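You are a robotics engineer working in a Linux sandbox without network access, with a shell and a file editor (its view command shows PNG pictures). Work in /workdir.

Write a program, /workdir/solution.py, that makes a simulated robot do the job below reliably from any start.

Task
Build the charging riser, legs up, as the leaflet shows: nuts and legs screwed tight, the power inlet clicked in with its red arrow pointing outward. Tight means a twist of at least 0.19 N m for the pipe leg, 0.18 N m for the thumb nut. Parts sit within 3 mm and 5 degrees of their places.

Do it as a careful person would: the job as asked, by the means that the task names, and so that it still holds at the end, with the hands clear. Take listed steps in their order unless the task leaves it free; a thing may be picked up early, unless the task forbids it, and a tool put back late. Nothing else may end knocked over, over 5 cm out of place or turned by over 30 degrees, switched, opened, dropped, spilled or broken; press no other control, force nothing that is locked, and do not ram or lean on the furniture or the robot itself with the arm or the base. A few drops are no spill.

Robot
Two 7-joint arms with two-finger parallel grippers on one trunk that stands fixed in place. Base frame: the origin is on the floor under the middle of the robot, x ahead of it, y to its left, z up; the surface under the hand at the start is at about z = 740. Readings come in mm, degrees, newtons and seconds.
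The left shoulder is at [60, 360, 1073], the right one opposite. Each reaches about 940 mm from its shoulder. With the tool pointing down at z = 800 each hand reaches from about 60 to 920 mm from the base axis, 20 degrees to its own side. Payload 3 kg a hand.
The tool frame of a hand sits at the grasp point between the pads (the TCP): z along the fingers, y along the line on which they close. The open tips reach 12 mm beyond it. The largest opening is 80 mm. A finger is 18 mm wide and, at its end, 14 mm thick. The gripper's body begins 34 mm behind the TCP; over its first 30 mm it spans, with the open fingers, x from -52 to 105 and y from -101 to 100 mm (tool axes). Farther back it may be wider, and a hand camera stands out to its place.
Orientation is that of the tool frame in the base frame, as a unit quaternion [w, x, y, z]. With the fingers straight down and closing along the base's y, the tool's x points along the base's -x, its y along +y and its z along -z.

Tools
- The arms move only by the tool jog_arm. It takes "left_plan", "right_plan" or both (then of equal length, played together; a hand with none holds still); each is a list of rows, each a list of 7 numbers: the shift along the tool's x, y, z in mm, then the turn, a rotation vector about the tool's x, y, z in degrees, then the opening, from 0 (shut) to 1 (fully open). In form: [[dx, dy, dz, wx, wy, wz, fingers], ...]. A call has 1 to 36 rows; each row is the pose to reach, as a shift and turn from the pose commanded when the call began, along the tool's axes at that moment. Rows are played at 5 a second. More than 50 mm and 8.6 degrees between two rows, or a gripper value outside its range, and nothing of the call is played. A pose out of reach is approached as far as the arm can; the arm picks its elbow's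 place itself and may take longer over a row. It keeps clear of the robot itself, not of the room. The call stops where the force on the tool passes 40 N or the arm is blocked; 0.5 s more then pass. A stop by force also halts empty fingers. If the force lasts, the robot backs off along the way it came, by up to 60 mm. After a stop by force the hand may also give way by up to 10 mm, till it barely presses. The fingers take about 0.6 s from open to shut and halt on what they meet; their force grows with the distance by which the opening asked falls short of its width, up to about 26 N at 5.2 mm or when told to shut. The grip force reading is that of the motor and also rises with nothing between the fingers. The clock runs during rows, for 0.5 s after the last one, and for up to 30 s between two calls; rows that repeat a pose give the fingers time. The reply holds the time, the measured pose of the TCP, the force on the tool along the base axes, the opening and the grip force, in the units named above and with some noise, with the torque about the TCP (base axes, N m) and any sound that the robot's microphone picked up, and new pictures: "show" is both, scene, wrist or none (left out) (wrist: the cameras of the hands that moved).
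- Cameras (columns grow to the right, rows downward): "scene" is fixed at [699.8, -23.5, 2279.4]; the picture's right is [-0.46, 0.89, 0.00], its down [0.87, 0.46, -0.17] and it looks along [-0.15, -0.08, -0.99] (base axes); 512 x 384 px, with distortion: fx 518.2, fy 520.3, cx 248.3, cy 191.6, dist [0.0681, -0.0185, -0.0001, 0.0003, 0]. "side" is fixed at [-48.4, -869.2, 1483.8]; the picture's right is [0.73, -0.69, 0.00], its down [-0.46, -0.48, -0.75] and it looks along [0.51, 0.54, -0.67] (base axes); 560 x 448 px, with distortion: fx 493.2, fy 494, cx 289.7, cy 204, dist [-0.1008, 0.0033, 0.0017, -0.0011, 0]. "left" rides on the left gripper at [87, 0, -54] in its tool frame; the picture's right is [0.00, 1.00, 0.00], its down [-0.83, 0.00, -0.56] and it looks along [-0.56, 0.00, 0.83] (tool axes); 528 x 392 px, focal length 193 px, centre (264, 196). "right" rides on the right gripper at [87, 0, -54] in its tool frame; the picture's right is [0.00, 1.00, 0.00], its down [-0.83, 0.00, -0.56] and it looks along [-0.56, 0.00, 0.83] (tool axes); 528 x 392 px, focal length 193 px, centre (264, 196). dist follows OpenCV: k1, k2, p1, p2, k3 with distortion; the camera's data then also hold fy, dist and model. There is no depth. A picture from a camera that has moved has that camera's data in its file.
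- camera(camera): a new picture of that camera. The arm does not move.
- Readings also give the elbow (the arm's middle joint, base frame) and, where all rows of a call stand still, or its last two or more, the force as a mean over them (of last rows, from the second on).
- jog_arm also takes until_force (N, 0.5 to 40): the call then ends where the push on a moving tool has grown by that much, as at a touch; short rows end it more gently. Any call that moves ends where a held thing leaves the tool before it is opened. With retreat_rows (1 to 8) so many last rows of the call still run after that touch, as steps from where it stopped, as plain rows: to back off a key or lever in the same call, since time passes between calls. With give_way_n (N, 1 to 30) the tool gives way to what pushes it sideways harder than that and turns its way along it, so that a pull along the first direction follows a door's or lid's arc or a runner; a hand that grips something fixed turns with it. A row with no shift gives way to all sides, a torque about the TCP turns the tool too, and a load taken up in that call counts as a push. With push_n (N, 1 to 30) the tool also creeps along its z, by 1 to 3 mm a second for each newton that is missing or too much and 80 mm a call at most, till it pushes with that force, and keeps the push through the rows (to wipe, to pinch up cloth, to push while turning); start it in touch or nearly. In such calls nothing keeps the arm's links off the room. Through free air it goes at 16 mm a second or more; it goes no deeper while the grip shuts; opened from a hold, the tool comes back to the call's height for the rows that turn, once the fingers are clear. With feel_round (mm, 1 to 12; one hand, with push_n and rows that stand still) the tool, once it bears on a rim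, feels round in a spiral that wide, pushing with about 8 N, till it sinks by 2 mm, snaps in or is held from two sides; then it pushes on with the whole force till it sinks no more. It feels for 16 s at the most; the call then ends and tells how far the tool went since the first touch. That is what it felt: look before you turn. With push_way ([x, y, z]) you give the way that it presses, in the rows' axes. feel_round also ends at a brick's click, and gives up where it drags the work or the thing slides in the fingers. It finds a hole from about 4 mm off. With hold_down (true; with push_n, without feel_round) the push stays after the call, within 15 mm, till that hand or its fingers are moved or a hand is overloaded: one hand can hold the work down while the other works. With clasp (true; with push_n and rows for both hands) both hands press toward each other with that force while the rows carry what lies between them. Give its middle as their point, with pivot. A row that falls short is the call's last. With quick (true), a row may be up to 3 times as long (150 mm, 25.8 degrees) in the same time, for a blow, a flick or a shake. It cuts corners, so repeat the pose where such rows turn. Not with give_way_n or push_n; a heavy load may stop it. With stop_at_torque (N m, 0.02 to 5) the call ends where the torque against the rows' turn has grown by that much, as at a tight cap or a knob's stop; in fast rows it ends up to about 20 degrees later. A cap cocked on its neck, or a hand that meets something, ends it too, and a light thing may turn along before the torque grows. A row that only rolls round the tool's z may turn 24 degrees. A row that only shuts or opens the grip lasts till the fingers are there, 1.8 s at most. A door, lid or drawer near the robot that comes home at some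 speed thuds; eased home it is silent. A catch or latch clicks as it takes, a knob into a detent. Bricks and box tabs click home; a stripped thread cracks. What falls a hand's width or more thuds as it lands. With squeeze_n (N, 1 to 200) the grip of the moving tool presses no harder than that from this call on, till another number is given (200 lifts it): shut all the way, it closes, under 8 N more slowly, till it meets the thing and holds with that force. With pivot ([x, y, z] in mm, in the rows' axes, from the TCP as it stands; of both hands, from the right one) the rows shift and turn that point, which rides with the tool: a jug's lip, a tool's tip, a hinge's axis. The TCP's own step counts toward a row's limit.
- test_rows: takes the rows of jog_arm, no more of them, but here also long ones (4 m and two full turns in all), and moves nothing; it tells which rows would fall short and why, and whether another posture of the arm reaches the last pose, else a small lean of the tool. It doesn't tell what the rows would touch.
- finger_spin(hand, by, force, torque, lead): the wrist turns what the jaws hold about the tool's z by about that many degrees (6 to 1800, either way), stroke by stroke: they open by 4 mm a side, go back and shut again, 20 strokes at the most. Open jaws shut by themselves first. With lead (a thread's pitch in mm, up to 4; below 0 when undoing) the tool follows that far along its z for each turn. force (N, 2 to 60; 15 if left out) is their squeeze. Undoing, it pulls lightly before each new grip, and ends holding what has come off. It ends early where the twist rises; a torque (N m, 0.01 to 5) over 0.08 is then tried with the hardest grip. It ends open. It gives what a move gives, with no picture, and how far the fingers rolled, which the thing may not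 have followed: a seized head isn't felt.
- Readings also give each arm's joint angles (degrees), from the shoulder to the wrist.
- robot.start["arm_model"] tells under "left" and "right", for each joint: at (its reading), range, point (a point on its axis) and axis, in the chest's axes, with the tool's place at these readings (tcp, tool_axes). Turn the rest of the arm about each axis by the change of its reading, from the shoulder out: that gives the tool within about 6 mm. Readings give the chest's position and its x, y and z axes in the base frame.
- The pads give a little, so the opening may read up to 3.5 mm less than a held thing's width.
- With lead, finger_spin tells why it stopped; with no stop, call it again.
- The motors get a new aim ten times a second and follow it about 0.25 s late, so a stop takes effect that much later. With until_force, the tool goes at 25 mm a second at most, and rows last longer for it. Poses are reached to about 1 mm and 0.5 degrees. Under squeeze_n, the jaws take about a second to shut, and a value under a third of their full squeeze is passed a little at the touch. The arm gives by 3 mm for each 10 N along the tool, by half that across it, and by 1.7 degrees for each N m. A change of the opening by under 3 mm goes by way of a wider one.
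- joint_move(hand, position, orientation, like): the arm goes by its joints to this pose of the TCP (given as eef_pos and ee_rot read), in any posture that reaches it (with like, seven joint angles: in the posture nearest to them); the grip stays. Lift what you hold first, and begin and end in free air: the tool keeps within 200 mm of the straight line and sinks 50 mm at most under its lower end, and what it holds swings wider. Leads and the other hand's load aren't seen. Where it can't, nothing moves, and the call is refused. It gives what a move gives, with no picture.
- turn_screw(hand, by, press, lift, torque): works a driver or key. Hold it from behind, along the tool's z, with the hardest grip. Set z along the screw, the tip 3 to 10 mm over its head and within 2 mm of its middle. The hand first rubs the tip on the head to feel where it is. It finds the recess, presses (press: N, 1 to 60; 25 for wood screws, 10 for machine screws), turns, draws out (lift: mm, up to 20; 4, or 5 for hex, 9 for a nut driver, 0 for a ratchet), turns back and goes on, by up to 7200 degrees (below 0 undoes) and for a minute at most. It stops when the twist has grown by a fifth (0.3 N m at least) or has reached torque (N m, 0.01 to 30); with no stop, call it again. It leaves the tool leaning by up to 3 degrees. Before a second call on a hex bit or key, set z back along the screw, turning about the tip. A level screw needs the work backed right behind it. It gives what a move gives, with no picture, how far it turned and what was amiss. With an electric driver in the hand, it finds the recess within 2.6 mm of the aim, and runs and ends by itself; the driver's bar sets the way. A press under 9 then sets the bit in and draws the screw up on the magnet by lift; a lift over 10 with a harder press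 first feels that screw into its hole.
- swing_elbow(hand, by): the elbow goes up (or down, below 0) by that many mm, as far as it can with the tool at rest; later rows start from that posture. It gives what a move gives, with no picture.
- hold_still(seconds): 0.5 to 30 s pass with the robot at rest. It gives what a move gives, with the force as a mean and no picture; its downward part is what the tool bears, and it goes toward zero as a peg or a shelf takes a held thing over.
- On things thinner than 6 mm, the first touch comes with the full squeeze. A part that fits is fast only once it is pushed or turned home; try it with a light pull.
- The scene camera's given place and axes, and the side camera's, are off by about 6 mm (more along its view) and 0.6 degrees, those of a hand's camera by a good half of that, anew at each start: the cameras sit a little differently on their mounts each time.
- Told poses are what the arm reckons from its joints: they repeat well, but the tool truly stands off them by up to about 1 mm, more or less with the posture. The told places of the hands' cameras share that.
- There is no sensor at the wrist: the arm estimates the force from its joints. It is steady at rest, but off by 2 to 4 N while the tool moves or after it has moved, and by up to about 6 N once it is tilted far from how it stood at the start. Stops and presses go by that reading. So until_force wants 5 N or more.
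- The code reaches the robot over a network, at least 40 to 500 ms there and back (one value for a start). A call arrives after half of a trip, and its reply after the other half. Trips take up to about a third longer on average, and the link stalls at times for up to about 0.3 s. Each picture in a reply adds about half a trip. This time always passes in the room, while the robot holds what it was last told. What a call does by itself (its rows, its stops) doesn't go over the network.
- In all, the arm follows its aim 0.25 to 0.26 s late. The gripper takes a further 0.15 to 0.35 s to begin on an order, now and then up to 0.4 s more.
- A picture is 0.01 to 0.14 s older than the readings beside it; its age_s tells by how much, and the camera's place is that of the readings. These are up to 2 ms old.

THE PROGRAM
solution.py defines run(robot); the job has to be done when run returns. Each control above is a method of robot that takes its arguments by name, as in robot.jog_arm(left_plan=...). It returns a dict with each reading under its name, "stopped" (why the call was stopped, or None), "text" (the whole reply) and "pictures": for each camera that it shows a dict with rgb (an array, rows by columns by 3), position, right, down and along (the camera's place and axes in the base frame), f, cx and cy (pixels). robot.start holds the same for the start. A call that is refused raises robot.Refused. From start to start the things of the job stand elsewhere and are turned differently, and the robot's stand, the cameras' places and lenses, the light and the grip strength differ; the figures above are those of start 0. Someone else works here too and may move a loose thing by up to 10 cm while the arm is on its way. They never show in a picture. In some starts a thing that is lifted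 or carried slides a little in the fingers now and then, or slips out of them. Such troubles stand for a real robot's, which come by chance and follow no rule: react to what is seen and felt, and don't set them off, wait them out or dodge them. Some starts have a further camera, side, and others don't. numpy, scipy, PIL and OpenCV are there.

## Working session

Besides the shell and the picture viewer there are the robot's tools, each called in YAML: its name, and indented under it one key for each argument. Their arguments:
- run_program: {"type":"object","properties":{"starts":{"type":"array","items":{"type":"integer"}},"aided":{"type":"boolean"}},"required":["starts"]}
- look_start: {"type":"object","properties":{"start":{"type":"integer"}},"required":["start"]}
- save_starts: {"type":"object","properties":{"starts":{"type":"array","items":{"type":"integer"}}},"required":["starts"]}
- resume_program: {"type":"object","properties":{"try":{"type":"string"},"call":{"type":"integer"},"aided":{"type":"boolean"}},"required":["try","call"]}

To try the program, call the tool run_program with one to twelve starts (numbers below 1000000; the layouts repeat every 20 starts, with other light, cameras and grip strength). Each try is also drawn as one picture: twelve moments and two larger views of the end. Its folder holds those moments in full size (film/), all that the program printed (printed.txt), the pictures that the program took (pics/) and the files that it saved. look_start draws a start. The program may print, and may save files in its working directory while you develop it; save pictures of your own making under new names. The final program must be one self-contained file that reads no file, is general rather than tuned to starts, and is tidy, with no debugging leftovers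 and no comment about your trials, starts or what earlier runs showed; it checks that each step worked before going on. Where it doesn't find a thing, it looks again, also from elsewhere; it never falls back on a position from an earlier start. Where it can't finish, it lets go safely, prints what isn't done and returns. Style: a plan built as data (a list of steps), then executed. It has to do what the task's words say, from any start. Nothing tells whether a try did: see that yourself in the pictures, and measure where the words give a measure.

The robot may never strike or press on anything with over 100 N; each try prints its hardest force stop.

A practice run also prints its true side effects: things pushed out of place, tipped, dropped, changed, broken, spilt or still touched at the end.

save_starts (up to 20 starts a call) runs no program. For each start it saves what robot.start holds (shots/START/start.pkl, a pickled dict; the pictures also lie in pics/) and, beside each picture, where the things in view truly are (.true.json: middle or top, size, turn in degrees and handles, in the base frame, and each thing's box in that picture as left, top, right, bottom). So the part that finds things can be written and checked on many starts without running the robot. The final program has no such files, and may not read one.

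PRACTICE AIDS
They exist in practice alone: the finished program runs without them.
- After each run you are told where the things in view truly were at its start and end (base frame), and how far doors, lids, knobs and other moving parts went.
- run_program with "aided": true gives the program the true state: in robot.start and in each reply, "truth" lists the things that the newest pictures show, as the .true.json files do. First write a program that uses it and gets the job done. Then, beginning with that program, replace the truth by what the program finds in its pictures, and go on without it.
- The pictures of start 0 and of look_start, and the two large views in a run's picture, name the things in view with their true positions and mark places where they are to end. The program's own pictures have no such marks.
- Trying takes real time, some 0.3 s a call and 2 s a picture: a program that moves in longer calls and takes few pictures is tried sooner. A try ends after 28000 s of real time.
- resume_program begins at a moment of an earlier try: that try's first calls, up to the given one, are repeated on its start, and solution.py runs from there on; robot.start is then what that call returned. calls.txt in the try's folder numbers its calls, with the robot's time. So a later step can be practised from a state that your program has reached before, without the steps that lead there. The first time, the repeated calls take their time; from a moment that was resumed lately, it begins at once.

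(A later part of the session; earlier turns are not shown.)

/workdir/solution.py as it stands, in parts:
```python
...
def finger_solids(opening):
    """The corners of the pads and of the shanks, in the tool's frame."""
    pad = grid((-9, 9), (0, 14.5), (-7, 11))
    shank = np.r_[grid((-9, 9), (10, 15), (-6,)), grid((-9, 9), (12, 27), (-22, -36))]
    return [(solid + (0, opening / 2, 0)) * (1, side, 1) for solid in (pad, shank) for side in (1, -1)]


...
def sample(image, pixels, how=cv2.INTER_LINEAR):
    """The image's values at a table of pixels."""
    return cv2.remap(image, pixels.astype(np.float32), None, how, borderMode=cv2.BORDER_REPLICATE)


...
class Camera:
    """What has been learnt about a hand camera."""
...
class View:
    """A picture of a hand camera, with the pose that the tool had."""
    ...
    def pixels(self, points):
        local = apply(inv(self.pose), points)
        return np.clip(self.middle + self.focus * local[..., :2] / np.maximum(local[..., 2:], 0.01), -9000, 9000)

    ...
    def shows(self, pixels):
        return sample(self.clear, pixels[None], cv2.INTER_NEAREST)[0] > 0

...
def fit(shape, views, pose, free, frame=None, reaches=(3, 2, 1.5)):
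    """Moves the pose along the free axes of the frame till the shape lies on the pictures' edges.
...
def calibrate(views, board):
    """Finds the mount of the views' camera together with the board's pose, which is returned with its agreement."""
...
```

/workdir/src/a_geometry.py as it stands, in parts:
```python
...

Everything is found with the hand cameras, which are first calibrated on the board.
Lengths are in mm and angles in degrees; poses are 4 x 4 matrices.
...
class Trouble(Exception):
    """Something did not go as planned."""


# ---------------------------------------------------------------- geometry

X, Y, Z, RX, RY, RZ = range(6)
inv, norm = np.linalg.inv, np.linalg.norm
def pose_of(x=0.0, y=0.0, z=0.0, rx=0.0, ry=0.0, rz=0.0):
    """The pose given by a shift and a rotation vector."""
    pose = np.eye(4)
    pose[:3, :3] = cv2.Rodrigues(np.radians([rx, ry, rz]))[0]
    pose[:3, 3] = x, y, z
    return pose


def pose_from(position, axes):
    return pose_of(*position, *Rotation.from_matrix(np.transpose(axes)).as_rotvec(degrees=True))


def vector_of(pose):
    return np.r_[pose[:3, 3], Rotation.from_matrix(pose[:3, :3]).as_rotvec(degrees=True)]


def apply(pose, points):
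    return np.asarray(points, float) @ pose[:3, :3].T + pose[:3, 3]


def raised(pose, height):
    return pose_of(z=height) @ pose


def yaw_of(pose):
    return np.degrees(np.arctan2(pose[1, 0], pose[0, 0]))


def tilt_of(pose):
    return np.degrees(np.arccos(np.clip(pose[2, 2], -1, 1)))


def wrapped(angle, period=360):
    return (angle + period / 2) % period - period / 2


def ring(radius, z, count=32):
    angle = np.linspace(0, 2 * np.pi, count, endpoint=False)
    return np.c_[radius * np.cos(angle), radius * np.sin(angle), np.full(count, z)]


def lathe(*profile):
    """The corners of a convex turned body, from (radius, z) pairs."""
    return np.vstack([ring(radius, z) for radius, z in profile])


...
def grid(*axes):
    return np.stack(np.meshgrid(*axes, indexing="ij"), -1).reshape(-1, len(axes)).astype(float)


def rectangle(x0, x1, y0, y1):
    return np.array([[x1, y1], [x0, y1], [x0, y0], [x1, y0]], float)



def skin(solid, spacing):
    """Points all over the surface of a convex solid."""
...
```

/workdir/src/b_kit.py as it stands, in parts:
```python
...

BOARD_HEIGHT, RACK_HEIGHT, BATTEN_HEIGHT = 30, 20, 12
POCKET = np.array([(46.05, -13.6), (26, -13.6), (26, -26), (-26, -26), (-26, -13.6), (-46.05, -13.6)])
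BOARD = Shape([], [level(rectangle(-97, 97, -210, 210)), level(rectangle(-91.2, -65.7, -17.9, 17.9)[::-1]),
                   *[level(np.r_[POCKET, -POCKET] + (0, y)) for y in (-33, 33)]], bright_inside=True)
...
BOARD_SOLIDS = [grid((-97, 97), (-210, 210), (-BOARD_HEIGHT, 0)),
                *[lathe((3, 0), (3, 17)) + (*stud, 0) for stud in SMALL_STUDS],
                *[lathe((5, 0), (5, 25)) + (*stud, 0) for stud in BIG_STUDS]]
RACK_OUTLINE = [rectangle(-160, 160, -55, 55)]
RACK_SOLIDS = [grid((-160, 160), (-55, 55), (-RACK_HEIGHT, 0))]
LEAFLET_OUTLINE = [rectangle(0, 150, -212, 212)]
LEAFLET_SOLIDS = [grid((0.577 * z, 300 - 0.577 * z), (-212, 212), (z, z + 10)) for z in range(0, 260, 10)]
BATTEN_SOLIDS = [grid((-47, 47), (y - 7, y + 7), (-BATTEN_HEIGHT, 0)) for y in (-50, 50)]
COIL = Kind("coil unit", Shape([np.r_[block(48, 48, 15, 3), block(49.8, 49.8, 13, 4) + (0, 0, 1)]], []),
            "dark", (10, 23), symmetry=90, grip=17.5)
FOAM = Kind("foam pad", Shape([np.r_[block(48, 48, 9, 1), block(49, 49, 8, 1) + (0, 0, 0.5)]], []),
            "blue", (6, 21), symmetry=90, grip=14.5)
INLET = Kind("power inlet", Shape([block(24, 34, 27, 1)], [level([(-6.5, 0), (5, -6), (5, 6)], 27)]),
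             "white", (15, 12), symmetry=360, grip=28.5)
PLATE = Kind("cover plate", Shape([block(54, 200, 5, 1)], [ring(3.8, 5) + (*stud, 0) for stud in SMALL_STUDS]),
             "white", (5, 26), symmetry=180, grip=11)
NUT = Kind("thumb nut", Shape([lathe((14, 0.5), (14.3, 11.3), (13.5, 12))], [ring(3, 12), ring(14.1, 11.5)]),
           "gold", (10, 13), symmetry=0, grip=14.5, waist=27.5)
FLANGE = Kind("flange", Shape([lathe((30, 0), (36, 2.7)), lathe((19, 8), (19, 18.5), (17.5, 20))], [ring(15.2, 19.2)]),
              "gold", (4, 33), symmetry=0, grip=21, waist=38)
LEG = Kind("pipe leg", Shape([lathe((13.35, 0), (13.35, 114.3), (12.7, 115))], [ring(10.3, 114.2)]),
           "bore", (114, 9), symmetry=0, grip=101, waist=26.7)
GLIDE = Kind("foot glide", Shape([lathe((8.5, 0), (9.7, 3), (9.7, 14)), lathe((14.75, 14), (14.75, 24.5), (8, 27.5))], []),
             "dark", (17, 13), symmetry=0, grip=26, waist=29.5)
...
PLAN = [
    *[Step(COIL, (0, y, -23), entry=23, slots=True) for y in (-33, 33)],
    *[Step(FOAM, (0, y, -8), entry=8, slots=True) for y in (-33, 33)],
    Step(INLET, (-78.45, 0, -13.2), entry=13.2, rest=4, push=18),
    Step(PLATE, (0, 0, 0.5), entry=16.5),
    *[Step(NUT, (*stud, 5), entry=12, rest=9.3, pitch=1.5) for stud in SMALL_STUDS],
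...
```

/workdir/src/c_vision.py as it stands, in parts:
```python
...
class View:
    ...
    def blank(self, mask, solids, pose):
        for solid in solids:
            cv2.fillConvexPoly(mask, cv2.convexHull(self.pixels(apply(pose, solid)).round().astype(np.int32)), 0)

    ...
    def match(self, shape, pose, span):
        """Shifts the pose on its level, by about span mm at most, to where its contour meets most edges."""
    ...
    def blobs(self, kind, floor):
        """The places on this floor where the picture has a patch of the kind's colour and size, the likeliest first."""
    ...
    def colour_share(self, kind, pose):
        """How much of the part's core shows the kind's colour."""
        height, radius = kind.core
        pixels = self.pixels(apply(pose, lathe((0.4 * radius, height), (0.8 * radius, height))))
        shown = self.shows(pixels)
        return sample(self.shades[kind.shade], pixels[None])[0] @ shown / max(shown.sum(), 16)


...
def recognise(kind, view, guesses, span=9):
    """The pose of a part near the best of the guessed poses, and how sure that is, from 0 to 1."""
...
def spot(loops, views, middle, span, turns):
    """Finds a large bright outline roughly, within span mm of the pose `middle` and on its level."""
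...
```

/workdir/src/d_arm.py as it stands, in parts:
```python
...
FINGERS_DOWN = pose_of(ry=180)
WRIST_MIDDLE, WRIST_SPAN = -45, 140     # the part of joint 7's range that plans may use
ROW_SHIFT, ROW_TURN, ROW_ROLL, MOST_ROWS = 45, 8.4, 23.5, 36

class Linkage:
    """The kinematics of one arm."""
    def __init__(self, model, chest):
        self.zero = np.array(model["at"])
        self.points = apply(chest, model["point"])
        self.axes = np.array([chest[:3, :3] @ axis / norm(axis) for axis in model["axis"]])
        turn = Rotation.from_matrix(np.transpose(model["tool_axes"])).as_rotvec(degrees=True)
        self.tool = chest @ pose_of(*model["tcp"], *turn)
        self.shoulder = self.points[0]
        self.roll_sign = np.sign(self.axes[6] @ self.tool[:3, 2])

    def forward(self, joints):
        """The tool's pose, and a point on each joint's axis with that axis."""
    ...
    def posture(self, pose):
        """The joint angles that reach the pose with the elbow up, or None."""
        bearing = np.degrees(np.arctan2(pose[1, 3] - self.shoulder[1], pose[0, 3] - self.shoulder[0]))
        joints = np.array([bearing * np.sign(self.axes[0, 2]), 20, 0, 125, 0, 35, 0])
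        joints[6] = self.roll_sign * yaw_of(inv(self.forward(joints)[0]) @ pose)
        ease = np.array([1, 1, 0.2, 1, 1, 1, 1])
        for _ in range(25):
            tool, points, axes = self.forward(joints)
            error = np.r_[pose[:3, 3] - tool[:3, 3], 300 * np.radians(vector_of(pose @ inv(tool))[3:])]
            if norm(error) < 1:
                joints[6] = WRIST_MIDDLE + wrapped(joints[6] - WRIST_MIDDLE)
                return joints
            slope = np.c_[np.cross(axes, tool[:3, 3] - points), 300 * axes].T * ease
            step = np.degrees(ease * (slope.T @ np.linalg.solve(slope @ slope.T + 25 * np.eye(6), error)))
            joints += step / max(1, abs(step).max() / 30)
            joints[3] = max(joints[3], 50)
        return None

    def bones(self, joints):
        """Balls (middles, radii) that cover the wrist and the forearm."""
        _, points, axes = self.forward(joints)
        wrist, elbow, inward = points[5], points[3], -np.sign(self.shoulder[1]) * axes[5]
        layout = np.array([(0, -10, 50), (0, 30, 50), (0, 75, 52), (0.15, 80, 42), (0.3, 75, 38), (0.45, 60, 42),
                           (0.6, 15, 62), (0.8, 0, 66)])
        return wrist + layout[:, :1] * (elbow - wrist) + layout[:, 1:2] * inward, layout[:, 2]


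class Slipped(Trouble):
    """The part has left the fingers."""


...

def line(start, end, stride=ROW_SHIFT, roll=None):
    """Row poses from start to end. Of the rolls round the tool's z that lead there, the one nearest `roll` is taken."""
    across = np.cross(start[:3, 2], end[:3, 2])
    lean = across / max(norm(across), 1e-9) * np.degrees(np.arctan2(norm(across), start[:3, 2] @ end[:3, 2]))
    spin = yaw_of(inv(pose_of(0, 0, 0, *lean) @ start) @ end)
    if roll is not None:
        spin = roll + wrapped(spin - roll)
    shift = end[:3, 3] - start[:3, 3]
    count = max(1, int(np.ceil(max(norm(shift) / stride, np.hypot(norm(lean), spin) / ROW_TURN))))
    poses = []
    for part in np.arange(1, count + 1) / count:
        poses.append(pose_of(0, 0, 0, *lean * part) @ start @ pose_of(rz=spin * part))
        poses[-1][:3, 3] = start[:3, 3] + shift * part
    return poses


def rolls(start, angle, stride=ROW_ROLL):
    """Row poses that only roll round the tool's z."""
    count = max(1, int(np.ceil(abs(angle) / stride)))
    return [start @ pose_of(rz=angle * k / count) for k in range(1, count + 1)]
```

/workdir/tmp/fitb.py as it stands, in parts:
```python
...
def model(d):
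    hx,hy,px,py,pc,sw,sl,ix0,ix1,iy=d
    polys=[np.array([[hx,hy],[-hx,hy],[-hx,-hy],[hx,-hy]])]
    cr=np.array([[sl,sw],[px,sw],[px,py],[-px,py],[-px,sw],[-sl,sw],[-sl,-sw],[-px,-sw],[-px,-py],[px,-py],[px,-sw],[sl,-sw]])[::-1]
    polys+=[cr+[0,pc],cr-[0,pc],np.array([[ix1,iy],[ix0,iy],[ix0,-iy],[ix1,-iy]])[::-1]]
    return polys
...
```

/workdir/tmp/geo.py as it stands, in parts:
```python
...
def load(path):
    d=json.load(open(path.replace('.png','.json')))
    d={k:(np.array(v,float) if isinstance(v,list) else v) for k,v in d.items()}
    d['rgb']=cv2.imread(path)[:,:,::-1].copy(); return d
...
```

View /workdir/tmp/m.png

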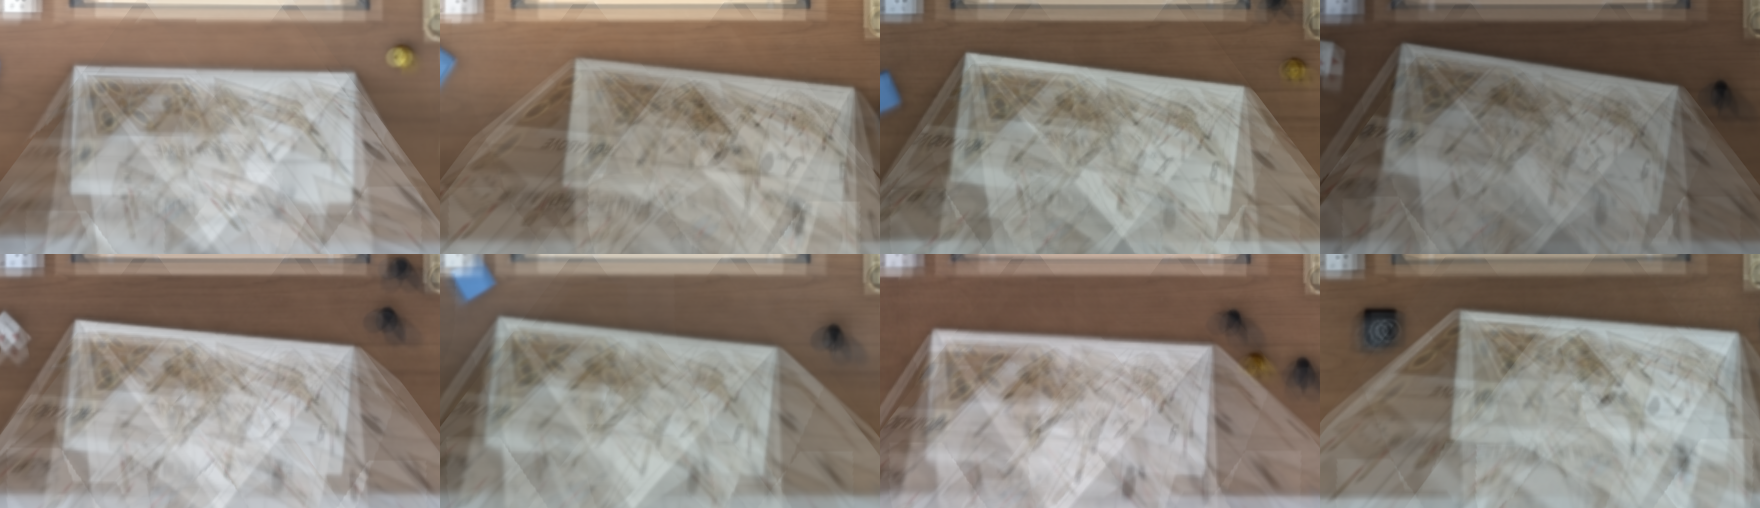

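```bash
cd /workdir && python - <<'E'
s=open('src/b_kit.py').read()
s=s.replace('LEAFLET_OUTLINE = [rectangle(0, 150, -212, 212)]','LEAFLET_OUTLINE = [rectangle(0, 20, -210, 210)]')
s=s.replace('grid((0.577 * z, 300 - 0.577 * z), (-212, 212), (z, z + 10))','grid((0.56 * z, 192 - 0.16 * z), (-212, 212), (z, z + 10))')
open('src/b_kit.py','w').write(s)
s=open('src/d_arm.py').read()
a=s.index('class Slipped');b=s.index('def line(')
s=s[:a]+'''HAND_SKIN = np.vstack([skin(solid, 12) for solid in (
    grid((-30, 30), (-101, 101), (-100, -34)), grid((-52, -30), (-25, 25), (-75, -34)),     # body
    grid((30, 112), (-24, 24), (-90, -40)), lathe((85, -125), (85, -190)))])                # camera, wrist
FINGER_SKIN = np.vstack([skin(solid, 4) for solid in finger_solids(0)[::2]])
BALL_SKIN = np.vstack([ring(np.cos(angle), -np.sin(angle), 12) for angle in (0, 0.6, 1.2)])


def fingers_skin(*openings):
    return np.vstack([(FINGER_SKIN + (0, opening / 2, 0)) * (1, side, 1) for opening in openings for side in (1, -1)])


class Arm:
    """One arm: its latest readings, the pose it was last told to hold, and its moves."""

    def __init__(self, robot, side):
        start = robot.start
        self.robot, self.side, self.outward = robot, side, 1 if side == "left" else -1
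        self.linkage = Linkage(start["arm_model"][side], pose_from(start["chest position"], start["chest axes"]))
        self.load = None    # the part in the fingers, with its pose in the tool's frame
        self.read(start)
        self.aim, self.aim_known, self.jaws = self.pose, True, self.opening
        self.camera = Camera(start["pictures"][side], self.pose)

    def read(self, reply):
        w, x, y, z = reply[f"{self.side}_ee_rot"]
        self.pose = pose_of(*reply[f"{self.side}_eef_pos"], *Rotation.from_quat([x, y, z, w]).as_rotvec(degrees=True))
        self.joints = np.array(reply[f"{self.side}_joint angles"])
        self.opening = reply[f"{self.side}_opening"]
        self.force = np.array(reply[f"{self.side}_force"])  #DEV
        self.twist = -float(self.pose[:3, 2] @ reply[f"{self.side}_ft_torque"])  #DEV

    def call(self, control, **arguments):
        try:
            reply = getattr(self.robot, control)(**arguments)
        except self.robot.Refused as refusal:
            raise Trouble(f"the {self.side} arm refused a move: {refusal}") from refusal
        self.read(reply)
        trace_call(self, control, arguments, reply)  #DEV
        return reply

    def look(self):
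        picture = self.robot.camera(camera=self.side)["pictures"][self.side]
        log_view(self, picture)  #DEV
        return View(picture, self.camera, self.pose, self.opening)

    def play(self, poses, jaws=None, **options):
        """Plays one row for each pose, with the openings in mm. Tells whether a stop that was asked for ended it."""
        jaws = np.broadcast_to(self.jaws if jaws is None else jaws, len(poses))
        rows = [[*vector_of(inv(self.aim) @ pose).round(3).tolist(), float(np.clip(opening / 80, 0, 1))]
                for pose, opening in zip(poses, jaws)]
        reply = self.call("jog_arm", **{f"{self.side}_plan": rows}, **options)
        text, was_known = reply["text"], self.aim_known
        self.jaws, self.aim_known = jaws[-1], "push_n" not in options
        astray = "out of reach" in text
        self.aim = poses[-1] if was_known and self.aim_known and not (reply["stopped"] or astray) else self.pose
        if self.load and ("left the tool" in text or self.opening < 8):
            raise Trouble(f"the {self.load.kind.name} slipped out of the fingers")
        if astray or "passed its limit" in text or "blocked" in text:
            raise Trouble(f"the {self.side} arm fell short: {reply['stopped'] or 'out of reach'}")
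        return bool(reply["stopped"])

    def follow(self, poses, jaws=None, **options):
        return any(self.play(poses[first:first + MOST_ROWS], jaws, **options)
                   for first in range(0, len(poses), MOST_ROWS))

    def move(self, pose, jaws=None, stride=ROW_SHIFT):
        self.follow(line(self.aim, pose, stride) + [pose], jaws)

    def feel_toward(self, pose):
        """Goes there slowly, and tells whether it touched something on the way."""
        return self.follow(line(self.aim, pose, 4.5), until_force=TOUCH)

    def set_jaws(self, opening):
        self.play([self.aim], opening)

    def wrist_room(self, way):
        """How far the tool can still roll, that way round its z."""
        return way * STROKE / 2 - self.linkage.roll_sign * (self.joints[6] - WRIST_MIDDLE)

    def repose(self, pose):
        """Goes to the pose by the joints, and ends with the elbow up."""
        x, y, z, w = Rotation.from_matrix(pose[:3, :3]).as_quat().tolist()
        self.call("joint_move", hand=self.side, position=pose[:3, 3].tolist(), orientation=[w, x, y, z],
                  like=self.linkage.posture(pose).tolist())
        self.aim = self.pose


'''+s[b:]
s=s.replace('''WRIST_MIDDLE, WRIST_SPAN = -45, 140     # the part of joint 7's range that plans may use
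''','''WRIST_MIDDLE, WRIST_SPAN = -45, 150     # the part of joint 7's range that plans may use
STROKE = 270                            # of the wrist in screwing
TOUCH = 8                               # N
''')
s=s.replace('''        turn = Rotation.from_matrix(np.transpose(model["tool_axes"])).as_rotvec(degrees=True)
        self.tool = chest @ pose_of(*model["tcp"], *turn)
''','''        self.tool = chest @ pose_from(model["tcp"], model["tool_axes"])
''')
s=s.replace('max(joints[3], 50)','max(joints[3], 44)')
a=s.index('    def bones(');b=s.index('HAND_SKIN =')
s=s[:a]+'''    def reaches(self, pose):
        """Whether the pose is reached with room to spare in the elbow and the wrist."""
        joints = self.posture(pose)
        return joints is not None and joints[3] > 50 and abs(joints[6] - WRIST_MIDDLE) < WRIST_SPAN

    def forearm_skin(self, joints):
        """Points on the underside of balls that cover the wrist and the forearm."""
        _, points, axes = self.forward(joints)
        wrist, elbow, inward = points[5], points[3], -np.sign(self.shoulder[1]) * axes[5]
        balls = [(0, -10, 50), (0, 75, 52), (0.15, 80, 42), (0.3, 75, 38), (0.45, 60, 42), (0.6, 15, 62)]
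        return np.vstack([wrist + part * (elbow - wrist) + aside * inward + radius * BALL_SKIN
                          for part, aside, radius in balls])


'''+s[b:]
open('src/d_arm.py','w').write(s)
E
cat > src/e_bench.py <<'E'


# ---------------------------------------------------------------- the workbench

SURE = 0.35     # the least score of a part that counts as seen


@dataclass(eq=False)
class Part:
    kind: Kind
    pose: np.ndarray
    score: float = 1.0
    failures: int = 0


class Relief:
    """A map of how high things stand on the table."""
    PITCH, CORNER, CELLS = 2.0, np.array([0, -1000]), (600, 1000)

    def __init__(self, table, things):
        self.heights = np.full(self.CELLS, table, np.float32)
        solids = [apply(pose, solid) for solids, pose in things for solid in solids]
        for solid in sorted(solids, key=lambda solid: solid[:, 2].max()):
            cv2.fillConvexPoly(self.heights, cv2.convexHull(self.cells(solid)[:, ::-1]), solid[:, 2].max())
        self.widened = {0: self.heights}

    def cells(self, points):
        return ((points[:, :2] - self.CORNER) / self.PITCH).round().astype(np.int32)

    def headroom(self, points, margin):
        """How far the points stay above everything that lies within the margin beside them."""
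        if margin not in self.widened:
            size = 2 * round(margin / self.PITCH) + 1
            self.widened[margin] = cv2.dilate(self.heights, cv2.getStructuringElement(cv2.MORPH_ELLIPSE, (size, size)))
        rows, columns = np.clip(self.cells(points), 0, np.array(self.CELLS) - 1).T
        return (points[:, 2] - self.widened[margin][rows, columns]).min()

    def elbow_room(self, points):
        """The widest margin, of a few, with which the points are clear."""
        return next((margin for margin in (20, 12, 8, 4, 2) if self.headroom(points, margin) > -0.5), 0)


class Bench:
    """Where the board, the fixtures and the parts were last seen."""

    def __init__(self, board):
        self.board, self.table = board, board[2, 3] - BOARD_HEIGHT
        self.leaflet = self.rack = self.battens = None
        self.loose, self.fitted = [], []
        self.on_table = list(apply(board, BOARD_SOLIDS[0]))

    def seat(self, step):
        return self.board @ pose_of(*step.seat)

    def fixtures(self):
        things = zip((BOARD_SOLIDS, RACK_SOLIDS, BATTEN_SOLIDS, LEAFLET_SOLIDS),
                     (self.board, self.rack, self.battens, self.leaflet))
        return [thing for thing in things if thing[1] is not None]

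    def relief(self, without=None):
        parts = [part for part in self.loose + self.fitted if part is not without]
        return Relief(self.table, self.fixtures() + [(part.kind.shape.solids, part.pose) for part in parts])

    def find_fixtures(self, views):
        rack, score = spot(RACK_OUTLINE, views, raised(self.board, RACK_HEIGHT - BOARD_HEIGHT), 550, range(-90, 90, 2))
        self.rack = rack if score > 0.35 else self.rack
        behind = self.board @ pose_of(300, 0, -BOARD_HEIGHT)
        leaflet, score = spot(LEAFLET_OUTLINE, views, behind, 135, range(-30, 31))
        self.leaflet = leaflet if score > 0.25 else self.leaflet
        note("fixtures", vector_of(inv(self.board) @ rack), vector_of(inv(self.board) @ leaflet), score)  #DEV

    def follow_board(self, view):
        board, agreement = fit(BOARD, [view], self.board, [X, Y, Z, RZ], reaches=(4, 2, 1.5))
        note("board", vector_of(inv(self.board) @ board), round(agreement, 2))  #DEV
        if agreement > 0.35:
            self.board = board

    def guesses(self, kind, view, ground):
        """For each patch of the picture that may be a part of this kind, the poses that it might have."""
        if kind is PLATE:
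            for floor in (BATTEN_HEIGHT, 0):
                middle = pose_of(*view.tool[:2, 3], self.table + floor + kind.height)
                pose, _ = spot([rectangle(-27, 27, -100, 100)], [view], middle, 270, range(-90, 90, 2))
                yield [raised(pose, -kind.height)]
            return
        for floor in self.table + np.array([0, RACK_HEIGHT, BOARD_HEIGHT]):
            for place in view.blobs(kind, floor)[:12]:
                if abs(ground.headroom(place[None], 0)) < 2:
                    yield [pose_of(*place, rz=yaw) for yaw in np.arange(0, kind.symmetry or 1, 250 / kind.radius)]

    def notice(self, view):
        """Records the loose parts that the picture shows, and returns them."""
        ground, found = Relief(self.table, self.fixtures()[:2]), []
        unexplained = view.clear.copy()
        if self.leaflet is not None:
            view.blank(unexplained, LEAFLET_SOLIDS, self.leaflet)
        for part in self.fitted:
            view.blank(unexplained, part.kind.shape.solids, part.pose)
        for kind in (LEG, PLATE, FLANGE, COIL, FOAM, INLET, NUT, GLIDE):
            if kind not in [step.kind for step in PLAN[len(self.fitted):]]:
                continue
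            for poses in self.guesses(kind, view, ground):
                if sample(unexplained, view.pixels(apply(poses[0], [[(0, 0, kind.core[0])]])))[0, 0] > 0.5:
                    part = Part(kind, *recognise(kind, view, poses))
                    if part.score > SURE:
                        view.blank(unexplained, kind.shape.solids, part.pose)
                        found.append(self.record(part))
        return found

    def record(self, seen):
        """Adds a sighting to the list of loose parts, or brings the part that it shows up to date."""
        if seen.kind is PLATE and self.battens is None and seen.pose[2, 3] > self.table + 5:
            self.battens = seen.pose
        if seen.score > 0.55:
            self.on_table.append(seen.pose[:3, 3])
        for part in self.loose:
            if part.kind is seen.kind and norm((part.pose - seen.pose)[:2, 3]) < 24:
                if seen.score > part.score - 0.2:
                    part.pose = seen.pose
                part.score, part.latest = max(part.score, seen.score), seen.pose
                return part
        seen.latest = seen.pose
        self.loose.append(seen)
        return seen

    def free_spots(self, kind):
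        """Places on the table with room for a part and the fingers, the roomiest first."""
        relief, outline = self.relief(), cv2.convexHull(np.float32(self.on_table)[:, :2].copy())
        room = cv2.distanceTransform(np.uint8(relief.heights < self.table + 1), cv2.DIST_L2, 5) * relief.PITCH
        places = grid(range(300, 900, 16), range(-700, 700, 16), [self.table])
        places = places[[cv2.pointPolygonTest(outline, place[:2].tolist(), False) > 0 for place in places]]
        rooms = room[tuple(relief.cells(places).T)]
        return [(place, room) for place, room in zip(places, rooms - kind.radius) if room > 10]
E
cat > src/f_work.py <<'E'


# ---------------------------------------------------------------- the work

HIGH, LOW = 110, 45     # heights over a grasp from which the hand looks at the part
TIGHT = 0.28            # N m: well above what the nuts and the legs need


@dataclass
class Grasp:
    arm: Arm
    part: Part
    hold: np.ndarray        # the tool's pose in the part's frame
    opening: float          # on the way down
    direct: bool            # whether it also reaches the seat
    cost: float

    @property
    def tool(self):
        return self.part.pose @ self.hold


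def width_between(kind, hold):
    return kind.waist or np.ptp(kind.corners @ hold[:3, 1])


def holds(kind):
    """The ways to hold a standing part, each with its lean."""
    turns = {0: range(0, 360, 15), 180: (90, 270)}.get(kind.symmetry, range(0, 360, 90))
    for lean in (0, 12, -12, 24, -24, 36, -36):
        height = max(kind.grip, 13 * np.cos(np.radians(lean)) + 9 * np.sin(np.radians(abs(lean))) + 1)
        for turn in turns:
            yield abs(lean), pose_of(z=height if lean else kind.grip, rz=turn) @ pose_of(ry=lean) @ FINGERS_DOWN


class Assembler:
    def __init__(self, robot):
        self.robot = robot
        self.arms = [Arm(robot, "left"), Arm(robot, "right")]
        self.arm = None     # the one at work; the other keeps out of its way
        self.bench = None

    # -------- moving about

    def body(self, arm, tool, *openings):
        """Points on the hand and the forearm with the tool at this pose."""
        points = apply(tool, np.vstack([HAND_SKIN, *[fingers_skin(opening) for opening in openings]]))
        joints = arm.linkage.posture(tool)
        return points if joints is None else np.vstack([points, arm.linkage.forearm_skin(joints)])

    def rest_pose(self, arm):
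        x, y, _ = arm.linkage.shoulder
        return pose_of(x + 340, y + 230 * arm.outward, TABLE_HEIGHT + 310) @ FINGERS_DOWN

    def use(self, arm):
        """Makes this the arm at work."""
        for other in self.arms:
            if other is not arm and norm((other.pose - self.rest_pose(other))[:3, 3]) > 30:
                self.arm = other
                self.travel(self.rest_pose(other), 80)
        self.arm = arm

    def travel(self, goal, jaws=None):
        """Takes the hand up, across and down to the goal, no higher than the things on the way require."""
        arm = self.arm
        here, there = arm.linkage.posture(arm.aim), arm.linkage.posture(goal)
        if there is None:
            raise Trouble(f"a place is beyond the {arm.side} arm's reach")
        here = arm.joints if here is None else here
        roll = (there[6] - here[6]) * arm.linkage.roll_sign
        height = max(arm.aim[2, 3], goal[2, 3])
        if self.bench:
            relief = self.bench.relief()
            for pose in line(arm.aim, goal, 12, roll)[:-1]:
                points = self.body(arm, pose, arm.opening, jaws or arm.opening)
                if arm.load:
                    points = np.vstack([points, apply(pose @ arm.load.pose, arm.load.kind.skin)])
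                height = max(height, pose[2, 3] + 12 - relief.headroom(points, 12))
        twisted = abs(arm.joints - here).max() > 75
        if twisted:
            height = max(height + 50, TABLE_HEIGHT + 200)
        start, end = (raised(pose, height - pose[2, 3]) for pose in (arm.aim, goal))
        poses = line(arm.aim, start) + [start] if height > arm.aim[2, 3] + 1 else []
        if twisted and arm.linkage.reaches(end) and there[3] < 165:
            arm.follow(poses, jaws)
            arm.repose(end)
            poses = line(arm.aim, end)
        else:
            poses += line(start, end, roll=roll) + [end]
        arm.follow(poses + (line(end, goal) + [goal] if height > goal[2, 3] + 0.1 else []), jaws)

    def look_from(self, goal):
        """A picture from the goal, or from as near it as the arm reaches."""
        for back in range(0, 300, 20):
            pose = pose_of(-back) @ goal
            if self.arm.linkage.reaches(pose):
                self.travel(pose, 80)
                break
        return self.arm.look()

    # -------- finding things

    def find_board(self):
        for ahead, aside in ((None, None), (480, 200), (400, 330), (620, 200)):
            for self.arm in self.arms if ahead else []:
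                self.travel(pose_of(ahead, aside * self.arm.outward, TABLE_HEIGHT + 320) @ FINGERS_DOWN)
            views = [arm.look() for arm in self.arms]
            board, score = spot(BOARD.marks, views, pose_of(550, 0, TABLE_HEIGHT + BOARD_HEIGHT), 350, range(-90, 90, 3))
            if score > 0.25:
                return max((board, board @ pose_of(rz=180)), key=lambda pose: sum(
                    fit(BOARD, [view], pose, [X, Y, Z, RX, RY, RZ], reaches=(8, 4, 2, 1.5))[1] for view in views))
        raise Trouble("the board is nowhere to be seen")

    def calibrate_camera(self, board):
        """Learns how the camera of the arm at work sits and how it shows the table. Returns the board's pose."""
        side, views = self.arm.outward, []
        for height, turn, tip, lean in ((160, 0, 0, -20), (100, -90, 0, -30), (100, -170, 0, 0), (110, -80, -30, 0)):
            place = board[:3, 3] + (-30, 55 * side, height)
            views.append(self.look_from(pose_of(*place, tip * side, lean) @ pose_of(rz=turn * side) @ FINGERS_DOWN))
        board, agreement = calibrate(views, board)
        note("calibrated", vector_of(board), agreement, vector_of(self.arm.camera.mount))  #DEV
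        if agreement < 0.7:
            raise Trouble("the pictures of the board do not agree")
        around = grid(range(-200, 180, 10), range(-290, 291, 10), [-BOARD_HEIGHT])
        around = apply(board, around[(abs(around[:, :2]) > (135, 250)).any(1)])
        colours = [sample(view.rgb, view.pixels(around)[None])[0][view.shows(view.pixels(around))] for view in views]
        self.arm.camera.table_colour = np.median(np.vstack(colours), axis=0)
        return board

    def overviews(self, board, turn=0):
        """Pictures of the side of the table that belongs to the arm at work."""
        side = self.arm.outward
        return [self.look_from(pose_of(*board[:3, 3] + (x, y * side, 220), rz=-turn * side) @ FINGERS_DOWN)
                for x, y in ((-120, 140), (90, 280), (140, 480), (-90, 460))]

    def survey(self):
        board, views = self.find_board(), []
        for arm in self.arms:
            self.use(arm)
            board = self.calibrate_camera(board)
            views += self.overviews(board)
        self.bench = Bench(board)
        self.bench.find_fixtures(views)
        for view in views:
            self.bench.notice(view)
        note("parts", *[f"\n   {p.kind.name} {vector_of(p.pose)[[0, 1, 2, 5]].round()} {p.score:.2f}" for p in sorted(self.bench.loose, key=lambda p: p.kind.name)])  #DEV

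    def search(self, kind):
        """Looks over the whole table, from ever other sides, till a part of this kind is seen."""
        for turn, arm in itertools.product((0, 90, 170), sorted(self.arms, key=lambda arm: arm is not self.arm)):
            if any(part.kind is kind for part in self.bench.loose):
                return
            self.use(arm)
            for view in self.overviews(self.bench.board, turn):
                self.bench.notice(view)
        if not any(part.kind is kind for part in self.bench.loose):
            raise Stuck(f"no {kind.name} is to be seen")

    # -------- planning

    def placings(self, arm, kind, hold, place, step=None):
        """The tool poses within reach that put a part, held like this, at the place."""
        period = kind.symmetry if step and kind.symmetry else 20
        tools = [place @ pose_of(rz=turn) @ hold for turn in range(0, 360, period)]
        return [tool for tool in tools if not (step and step.slots and abs(tool[:3, 1] @ place[:3, 0]) < 0.7)
                and arm.linkage.reaches(tool)]

    def grasps(self, part, step):
        """The best grasp that each arm has for the part."""
        kind, relief, seat = part.kind, self.bench.relief(without=part), self.bench.seat(step)
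        for arm in self.arms:
            best, direct = None, {}
            for lean, hold in holds(kind):
                tool, width = part.pose @ hold, width_between(kind, hold)
                if (best and best.cost < lean + 30 * (not best.direct)) or not arm.linkage.reaches(tool):
                    continue
                room, opening = max((relief.elbow_room(self.body(arm, tool, width, width + gap)) + gap / 8, width + gap)
                                    for gap in (18, 8))
                key = hold.tobytes() if kind.symmetry else lean
                if key not in direct:
                    direct[key] = not lean and bool(self.placings(arm, kind, hold, seat, step))
                wrist = abs(arm.linkage.posture(tool)[6] - WRIST_MIDDLE) / WRIST_SPAN
                cost = (lean + 30 * (not direct[key]) + 80 / room + 100 * (room < 2.5) + 3 * wrist ** 2
                        + 3 * (arm is not self.arm) + 60 * max(0, 0.55 - part.score) + 15 * part.failures
                        + norm((part.pose - seat)[:2, 3]) / 200 + 10 * (arm.linkage.posture(tool)[3] > 165))
                if not best or cost < best.cost:
                    best = Grasp(arm, part, hold, opening, direct[key], cost)
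            if best:
                yield best

    def choose_grasp(self, step):
        self.search(step.kind)
        grasps = [grasp for part in self.bench.loose if part.kind is step.kind for grasp in self.grasps(part, step)]
        if not grasps:
            self.bench.loose = [part for part in self.bench.loose if part.kind is not step.kind]
            raise Trouble(f"no {step.kind.name} is within reach")
        return min(grasps, key=lambda grasp: grasp.cost)

    # -------- picking up

    def look_at(self, grasp, height):
        """Looks at the part from over its grasp, and tells whether it still stands there."""
        part, bench = grasp.part, self.bench
        self.travel(raised(grasp.tool, height), grasp.opening)
        view = self.arm.look()
        if height == HIGH:
            bench.notice(view)
        pose, score = recognise(part.kind, view, [part.pose])
        note("look", part.kind.name, height, vector_of(inv(part.pose) @ pose), round(score, 2))  #DEV
        if score < 0.2:
            bench.loose.remove(part)
            if height != HIGH:
                bench.notice(self.look_from(raised(grasp.tool, HIGH)))
            raise Trouble(f"the {part.kind.name} is no longer where it was")
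        part.pose = pose
        return view

    def pick_up(self, step):
        """Takes a part for the step into a hand, and tells whether that hand can seat it."""
        grasp = self.choose_grasp(step)
        arm, part, kind = grasp.arm, grasp.part, step.kind
        note("grasp", kind.name, arm.side, vector_of(grasp.tool @ FINGERS_DOWN), grasp.opening, grasp.direct, round(grasp.cost, 1))  #DEV
        self.use(arm)
        part.failures += 1
        views = [self.look_at(grasp, height) for height in (HIGH, LOW)]
        free = [X, Y] + [RZ] * bool(kind.symmetry)
        pose, agreement = fit(kind.shape, views, part.pose, free + [Z])
        note("height", vector_of(inv(part.pose) @ pose), round(agreement, 2))  #DEV
        if abs((pose - part.pose)[2, 3]) > 3.5 and pose[2, 3] > self.bench.table and agreement > 0.6:
            part.pose = pose
        arm.play(line(arm.aim, raised(grasp.tool, 25)))
        if arm.feel_toward(grasp.tool):
            if arm.pose[2, 3] > grasp.tool[2, 3] + 5:
                raise Trouble(f"the fingers met something beside the {kind.name}")
            arm.move(raised(arm.aim, 1))
        arm.set_jaws(0)
        if abs(arm.opening + 1 - width_between(kind, grasp.hold)) > 3.5:
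            raise Trouble(f"the fingers did not close on the {kind.name}")
        self.bench.loose.remove(part)
        pose = arm.pose @ inv(grasp.hold)
        pose, score = recognise(kind, arm.look(), [pose_of(*pose[:2, 3], part.pose[2, 3], rz=yaw_of(pose))], 3)
        arm.load = Part(kind, inv(arm.pose) @ pose)
        note("gripped", vector_of(arm.load.pose @ grasp.hold), round(score, 2))  #DEV
        self.draw_out()
        return grasp.direct

    def draw_out(self):
        """Slides a part out from under whatever overhangs it, and lifts it."""
        arm, relief = self.arm, self.bench.relief()
        top = apply(arm.pose @ arm.load.pose, arm.load.kind.skin)
        top[:, 2] = top[:, 2].max()
        if arm.load.kind.height < BATTEN_HEIGHT and relief.headroom(top, 2) < 0:
            points = np.vstack([top - (0, 0, arm.load.kind.height - 2), self.body(arm, arm.pose, arm.opening)])
            shifts = np.vstack([ring(distance, 1, 16) for distance in (12, 20, 28, 36, 44)])
            shift = max(shifts, key=lambda shift: min(4, relief.elbow_room(points + shift)))
            arm.move(pose_of(*shift) @ arm.aim, stride=6)
        arm.move(raised(arm.aim, 30), stride=20)

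    # -------- putting down

    def check_load(self):
        """Looks how the part sits in the fingers now, and tells whether it has slid."""
        arm, view = self.arm, self.arm.look()
        shape, pose = arm.load.kind.shape, arm.pose @ arm.load.pose
        _, guess = view.match(shape, pose, 10)
        seen, agreement = fit(shape, [view], guess, [X, Y, Z, RY], arm.pose)
        flat, flat_agreement = fit(shape, [view], pose, [X, Y], arm.pose)
        note("load", vector_of(inv(arm.pose) @ seen @ inv(arm.load.pose)), round(agreement, 2), vector_of(inv(arm.pose) @ flat @ inv(arm.load.pose))[:2], round(flat_agreement, 2))  #DEV
        if agreement > flat_agreement + 0.15 or norm((flat - pose)[:3, 3]) > 1.2:
            note("SLID")  #DEV
            arm.load.pose = inv(arm.pose) @ seen
        return view

    def let_go(self, pose, gap=14):
        """Opens the fingers round the part, which stays at this pose, and rises."""
        arm = self.arm
        part, arm.load = Part(arm.load.kind, pose), None
        arm.set_jaws(arm.opening + gap)
        arm.move(raised(arm.aim, LOW + 10), stride=20)
        return part

    def set_down(self, step=None):
        """Stands the held part on the table, if possible where an arm that reaches the step's seat can take it."""
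        arm, kind, relief = self.arm, self.arm.load.kind, self.bench.relief()
        upright = pose_of(z=kind.grip) @ FINGERS_DOWN
        takers = [other for other in self.arms if step and self.placings(other, kind, upright, self.bench.seat(step))]

        def cost(spot):
            place, room = spot
            elbows = [other.linkage.posture(pose_of(*place) @ upright) for other in takers[:1] * (arm not in takers) + [arm]]
            awkward = sum(500 if joints is None else 3 * max(0, abs(joints[3] - 115) - 45) for joints in elbows)
            return awkward + 3000 / min(room, 45) + norm(place - arm.pose[:3, 3]) / 10

        for place, _ in sorted(self.bench.free_spots(kind), key=cost)[:40]:
            tools = self.placings(arm, kind, inv(arm.load.pose), pose_of(*place))
            rooms = [relief.elbow_room(self.body(arm, raised(tool, 3), arm.opening, arm.opening + 14))
                     - self.roll_to(tool) / 100 for tool in tools]
            if tools and max(rooms) > 8:
                target = tools[np.argmax(rooms)] @ arm.load.pose
                break
        else:
            raise Stuck(f"there is no room to set the {kind.name} down")
        note("set down", vector_of(target))  #DEV
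        self.travel(raised(target, 18) @ inv(arm.load.pose))
        self.check_load()
        arm.play(line(arm.aim, raised(target, 8) @ inv(arm.load.pose)))
        arm.feel_toward(raised(target, -4) @ inv(arm.load.pose))
        self.bench.record(self.let_go(target))

    def roll_to(self, tool):
        return abs(self.arm.linkage.posture(tool)[6] - self.arm.joints[6])

    # -------- seating

    def gap(self, step):
        """How high the held part stands over its seat."""
        return (self.arm.pose @ self.arm.load.pose - self.bench.seat(step))[2, 3]

    def lower_in(self, step):
        """Lines the held part up with its seat and lowers it as far as it slides freely."""
        arm, bench = self.arm, self.bench
        tools, relief = self.placings(arm, step.kind, inv(arm.load.pose), bench.seat(step), step), bench.relief()
        if not tools:
            raise Trouble(f"the seat is out of reach with the {step.kind.name} held like this")
        tool = max(tools, key=lambda tool: relief.elbow_room(self.body(arm, tool)) - self.roll_to(tool) / 100)
        turn = inv(bench.seat(step)) @ tool @ arm.load.pose

        def tool_at(height):
            return raised(bench.seat(step), height) @ turn @ inv(arm.load.pose)

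        self.travel(tool_at(step.entry + 16))
        for _ in range(3):
            bench.follow_board(self.check_load())
            arm.move(tool_at(step.entry + 3))
            lag = pose_of(*0.5 * (arm.aim - arm.pose)[:2, 3])
            arm.play([lag @ arm.aim])
            arm.feel_toward(lag @ tool_at(step.rest - 4))
            note("touch gap", round(self.gap(step), 1), "rest", step.rest, "entry", step.entry)  #DEV
            if self.gap(step) > (step.rest + step.entry) / 2:
                arm.play([arm.aim] * 3, push_n=10, feel_round=4)
                note("FELT gap", round(self.gap(step), 1), (inv(bench.seat(step)) @ arm.pose @ arm.load.pose)[:2, 3])  #DEV
                arm.feel_toward(raised(arm.aim, min(-1, step.rest - 3 - self.gap(step))))
            if self.gap(step) < step.rest + 2.5:
                return
            arm.move(raised(arm.aim, step.entry + 16 - self.gap(step)), stride=10)
        raise Trouble(f"the {step.kind.name} does not go into its seat")

    def screw_tight(self, step):
        """Turns the held part stroke by stroke, till it has twice withstood the tightening torque."""
        arm, stops, turned = self.arm, 0, 0
        load, arm.load, width = arm.load, None, arm.opening
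        top, axis = arm.pose[2, 3], self.bench.seat(step)[:2, 3]
        try:
            while turned < 360 * step.rest / step.pitch + 1100:
                if turned or arm.wrist_room(1) < 60:
                    arm.set_jaws(width + 8)
                    arm.play(rolls(arm.aim, arm.wrist_room(-1)))
                angle, before = arm.wrist_room(1), arm.pose
                height = top - min(step.rest, step.pitch * (turned + angle) / 360)
                start = raised(arm.aim, height - arm.aim[2, 3])
                stopped = arm.play([arm.aim, start] + rolls(start, angle), 0, stop_at_torque=TIGHT)
                angle = wrapped(yaw_of(inv(before) @ arm.pose) - 150) + 150
                turned += max(angle, 1)
                note("stroke", round(angle), round(turned), stopped, (arm.pose[:2, 3] - axis))  #DEV
                stops = stops + 1 if stopped else 0
                if stops >= 2 and angle < 60:
                    return
            raise Trouble(f"the {step.kind.name} does not come tight")
        finally:
            arm.load = load

    def is_seated(self, step, view):
        seat = self.bench.seat(step)
        pose, agreement = fit(step.kind.shape, [view], seat, [X, Y] + [RZ] * bool(step.kind.symmetry))
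        high, high_agreement = fit(step.kind.shape, [view], seat, [Z], reaches=(6, 3, 1.5))
        share = view.colour_share(step.kind, seat)
        note("seated?", vector_of(inv(seat) @ pose)[[0, 1, 5]], round(agreement, 2), "z %.1f %.2f" % ((high - seat)[2, 3], high_agreement), "colour %.2f" % share, "match %.2f" % view.match(step.kind.shape, seat, 2)[0])  #DEV
        return True

    def seat(self, step):
        arm = self.arm
        self.lower_in(step)
        if step.push:
            arm.play([arm.aim] * (5 + int(step.rest)), push_n=step.push)
            note("pushed gap", round(self.gap(step), 1))  #DEV
        if step.pitch:
            self.screw_tight(step)
        part = self.let_go(self.bench.seat(step), 8 if step.slots else 14)
        view = arm.look()
        self.bench.follow_board(view)
        if not self.is_seated(step, view):
            raise Trouble(f"the {step.kind.name} is not in its seat")
        self.bench.fitted.append(part)

    # -------- carrying out the plan

    def recover(self):
        """Frees the hand after some trouble, and looks round from above."""
        arm = self.arm
        arm.set_jaws(arm.jaws)
        if arm.load and arm.opening > 8:
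            arm.move(raised(arm.aim, 40), stride=10)
            self.set_down()
            return
        arm.load = None
        if arm.jaws < arm.opening - 5:
            arm.set_jaws(arm.opening + 8)
        arm.move(raised(arm.aim, 40), stride=15)
        self.bench.notice(self.look_from(raised(arm.aim, max(0, self.bench.table + 190 - arm.aim[2, 3]))))

    def carry_out(self, step):
        for _ in range(10):
            try:
                if self.pick_up(step):
                    return self.seat(step)
                self.set_down(step)
            except Stuck:
                raise
            except Trouble as trouble:
                print(f"{step.kind.name}: {trouble}; trying again")
                note("TROUBLE", trouble)  #DEV
                self.recover()
        raise Stuck(f"the {step.kind.name} could not be fitted")

    def withdraw(self):
        if self.arm and self.arm.load:
            self.recover()
        self.use(None)


def run(robot):
    assembler, done = Assembler(robot), 0
    try:
        assembler.survey()
        for step in PLAN:
            note("STEP", done, step.kind.name, step.seat)  #DEV
            assembler.carry_out(step)
            done += 1
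    except Trouble as trouble:
        print(f"Stopped: {trouble}. Not fitted: {', '.join(step.kind.name for step in PLAN[done:])}.")
    else:
        print("The riser is built.")
    try:
        assembler.withdraw()
    except Trouble as trouble:
        print(f"The hands could not be withdrawn: {trouble}.")
E
python - <<'E'
s=open('/workdir/src/a_geometry.py').read()
s=s.replace('''    """Something did not go as planned."""
''','''    """Something did not go as planned."""


class Stuck(Trouble):
    """Trouble that trying again will not mend."""
''')
open('/workdir/src/a_geometry.py','w').write(s)
s=open('/workdir/src/b_kit.py').read()
s=s.replace('BOARD_HEIGHT, RACK_HEIGHT','TABLE_HEIGHT = 740      # roughly; the board gives it exactly\nBOARD_HEIGHT, RACK_HEIGHT',1)
open('/workdir/src/b_kit.py','w').write(s)
E
cat > src/dev.py <<'E'


import pickle, time, sys
np.set_printoptions(precision=2, suppress=True, linewidth=220)
TRACE = open("trace.txt", "w")
VIEWS = open("views.pkl", "wb")
NCALL = [0, 0]
def note(*a):
    print("##", *a, file=TRACE, flush=True)
def trace_call(arm, control, arguments, reply):
    NCALL[0] += 1
    extra = [l.replace("the commanded pose now lies on the row's line, as far along as the tool got", "").replace("the force on the tool changed by as much as was asked", "TOUCH").replace("the commanded pose is now the measured one", "") for l in reply["text"].split("\n") if not l.startswith(("left_", "right_", "chest", "time_s", "left joints", "right joints", "stops so far"))]
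    args = {("n" if k.endswith("plan") else k): (len(v) if k.endswith("plan") else v) for k, v in arguments.items() if k not in ("position", "orientation", "like", "hand", "camera")}
    e = vector_of(arm.pose @ inv(FINGERS_DOWN))
    print(NCALL[0], reply["time_s"], arm.side[0], control[:3], " ".join(f"{k[:5]}={v}" for k, v in args.items()), *e[:3].round(1), "y%.1f t%.1f" % (yaw_of(arm.pose @ inv(FINGERS_DOWN)), 180 - tilt_of(arm.pose)), "F", *arm.force.round().astype(int), "tw%.2f" % arm.twist, "o%.1f" % arm.opening, "j", *arm.joints.round().astype(int), *extra, file=TRACE, flush=True)
def log_view(arm, picture):
    NCALL[0] += 1
    why = sys._getframe(2).f_code.co_name
    print(NCALL[0], "view", NCALL[1], why, file=TRACE, flush=True)
    pickle.dump(dict(n=NCALL[1], call=NCALL[0], why=why, side=arm.side, picture=picture, mount=arm.camera.mount, colour=arm.camera.table_colour, tool=arm.pose, opening=arm.opening, load=arm.load and (arm.load.kind.name, arm.load.pose)), VIEWS); VIEWS.flush()
    NCALL[1] += 1
E
cat > build.py <<'E'
import sys,re
final='final' in sys.argv
parts=['a_geometry']+([] if final else ['dev'])+['b_kit','c_vision','d_arm','e_bench','f_work']+[a for a in sys.argv[1:] if a.startswith('exp')]
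s=''.join(open(f'/workdir/src/{p}.py').read() for p in parts)
if final: s=''.join(l for l in s.splitlines(True) if '#DEV' not in l)
compile(s,'solution.py','exec')
open('/workdir/solution.py','w').write(s);print(len(s.splitlines()),'lines')
E
python build.py
```

```text
1189 lines
```

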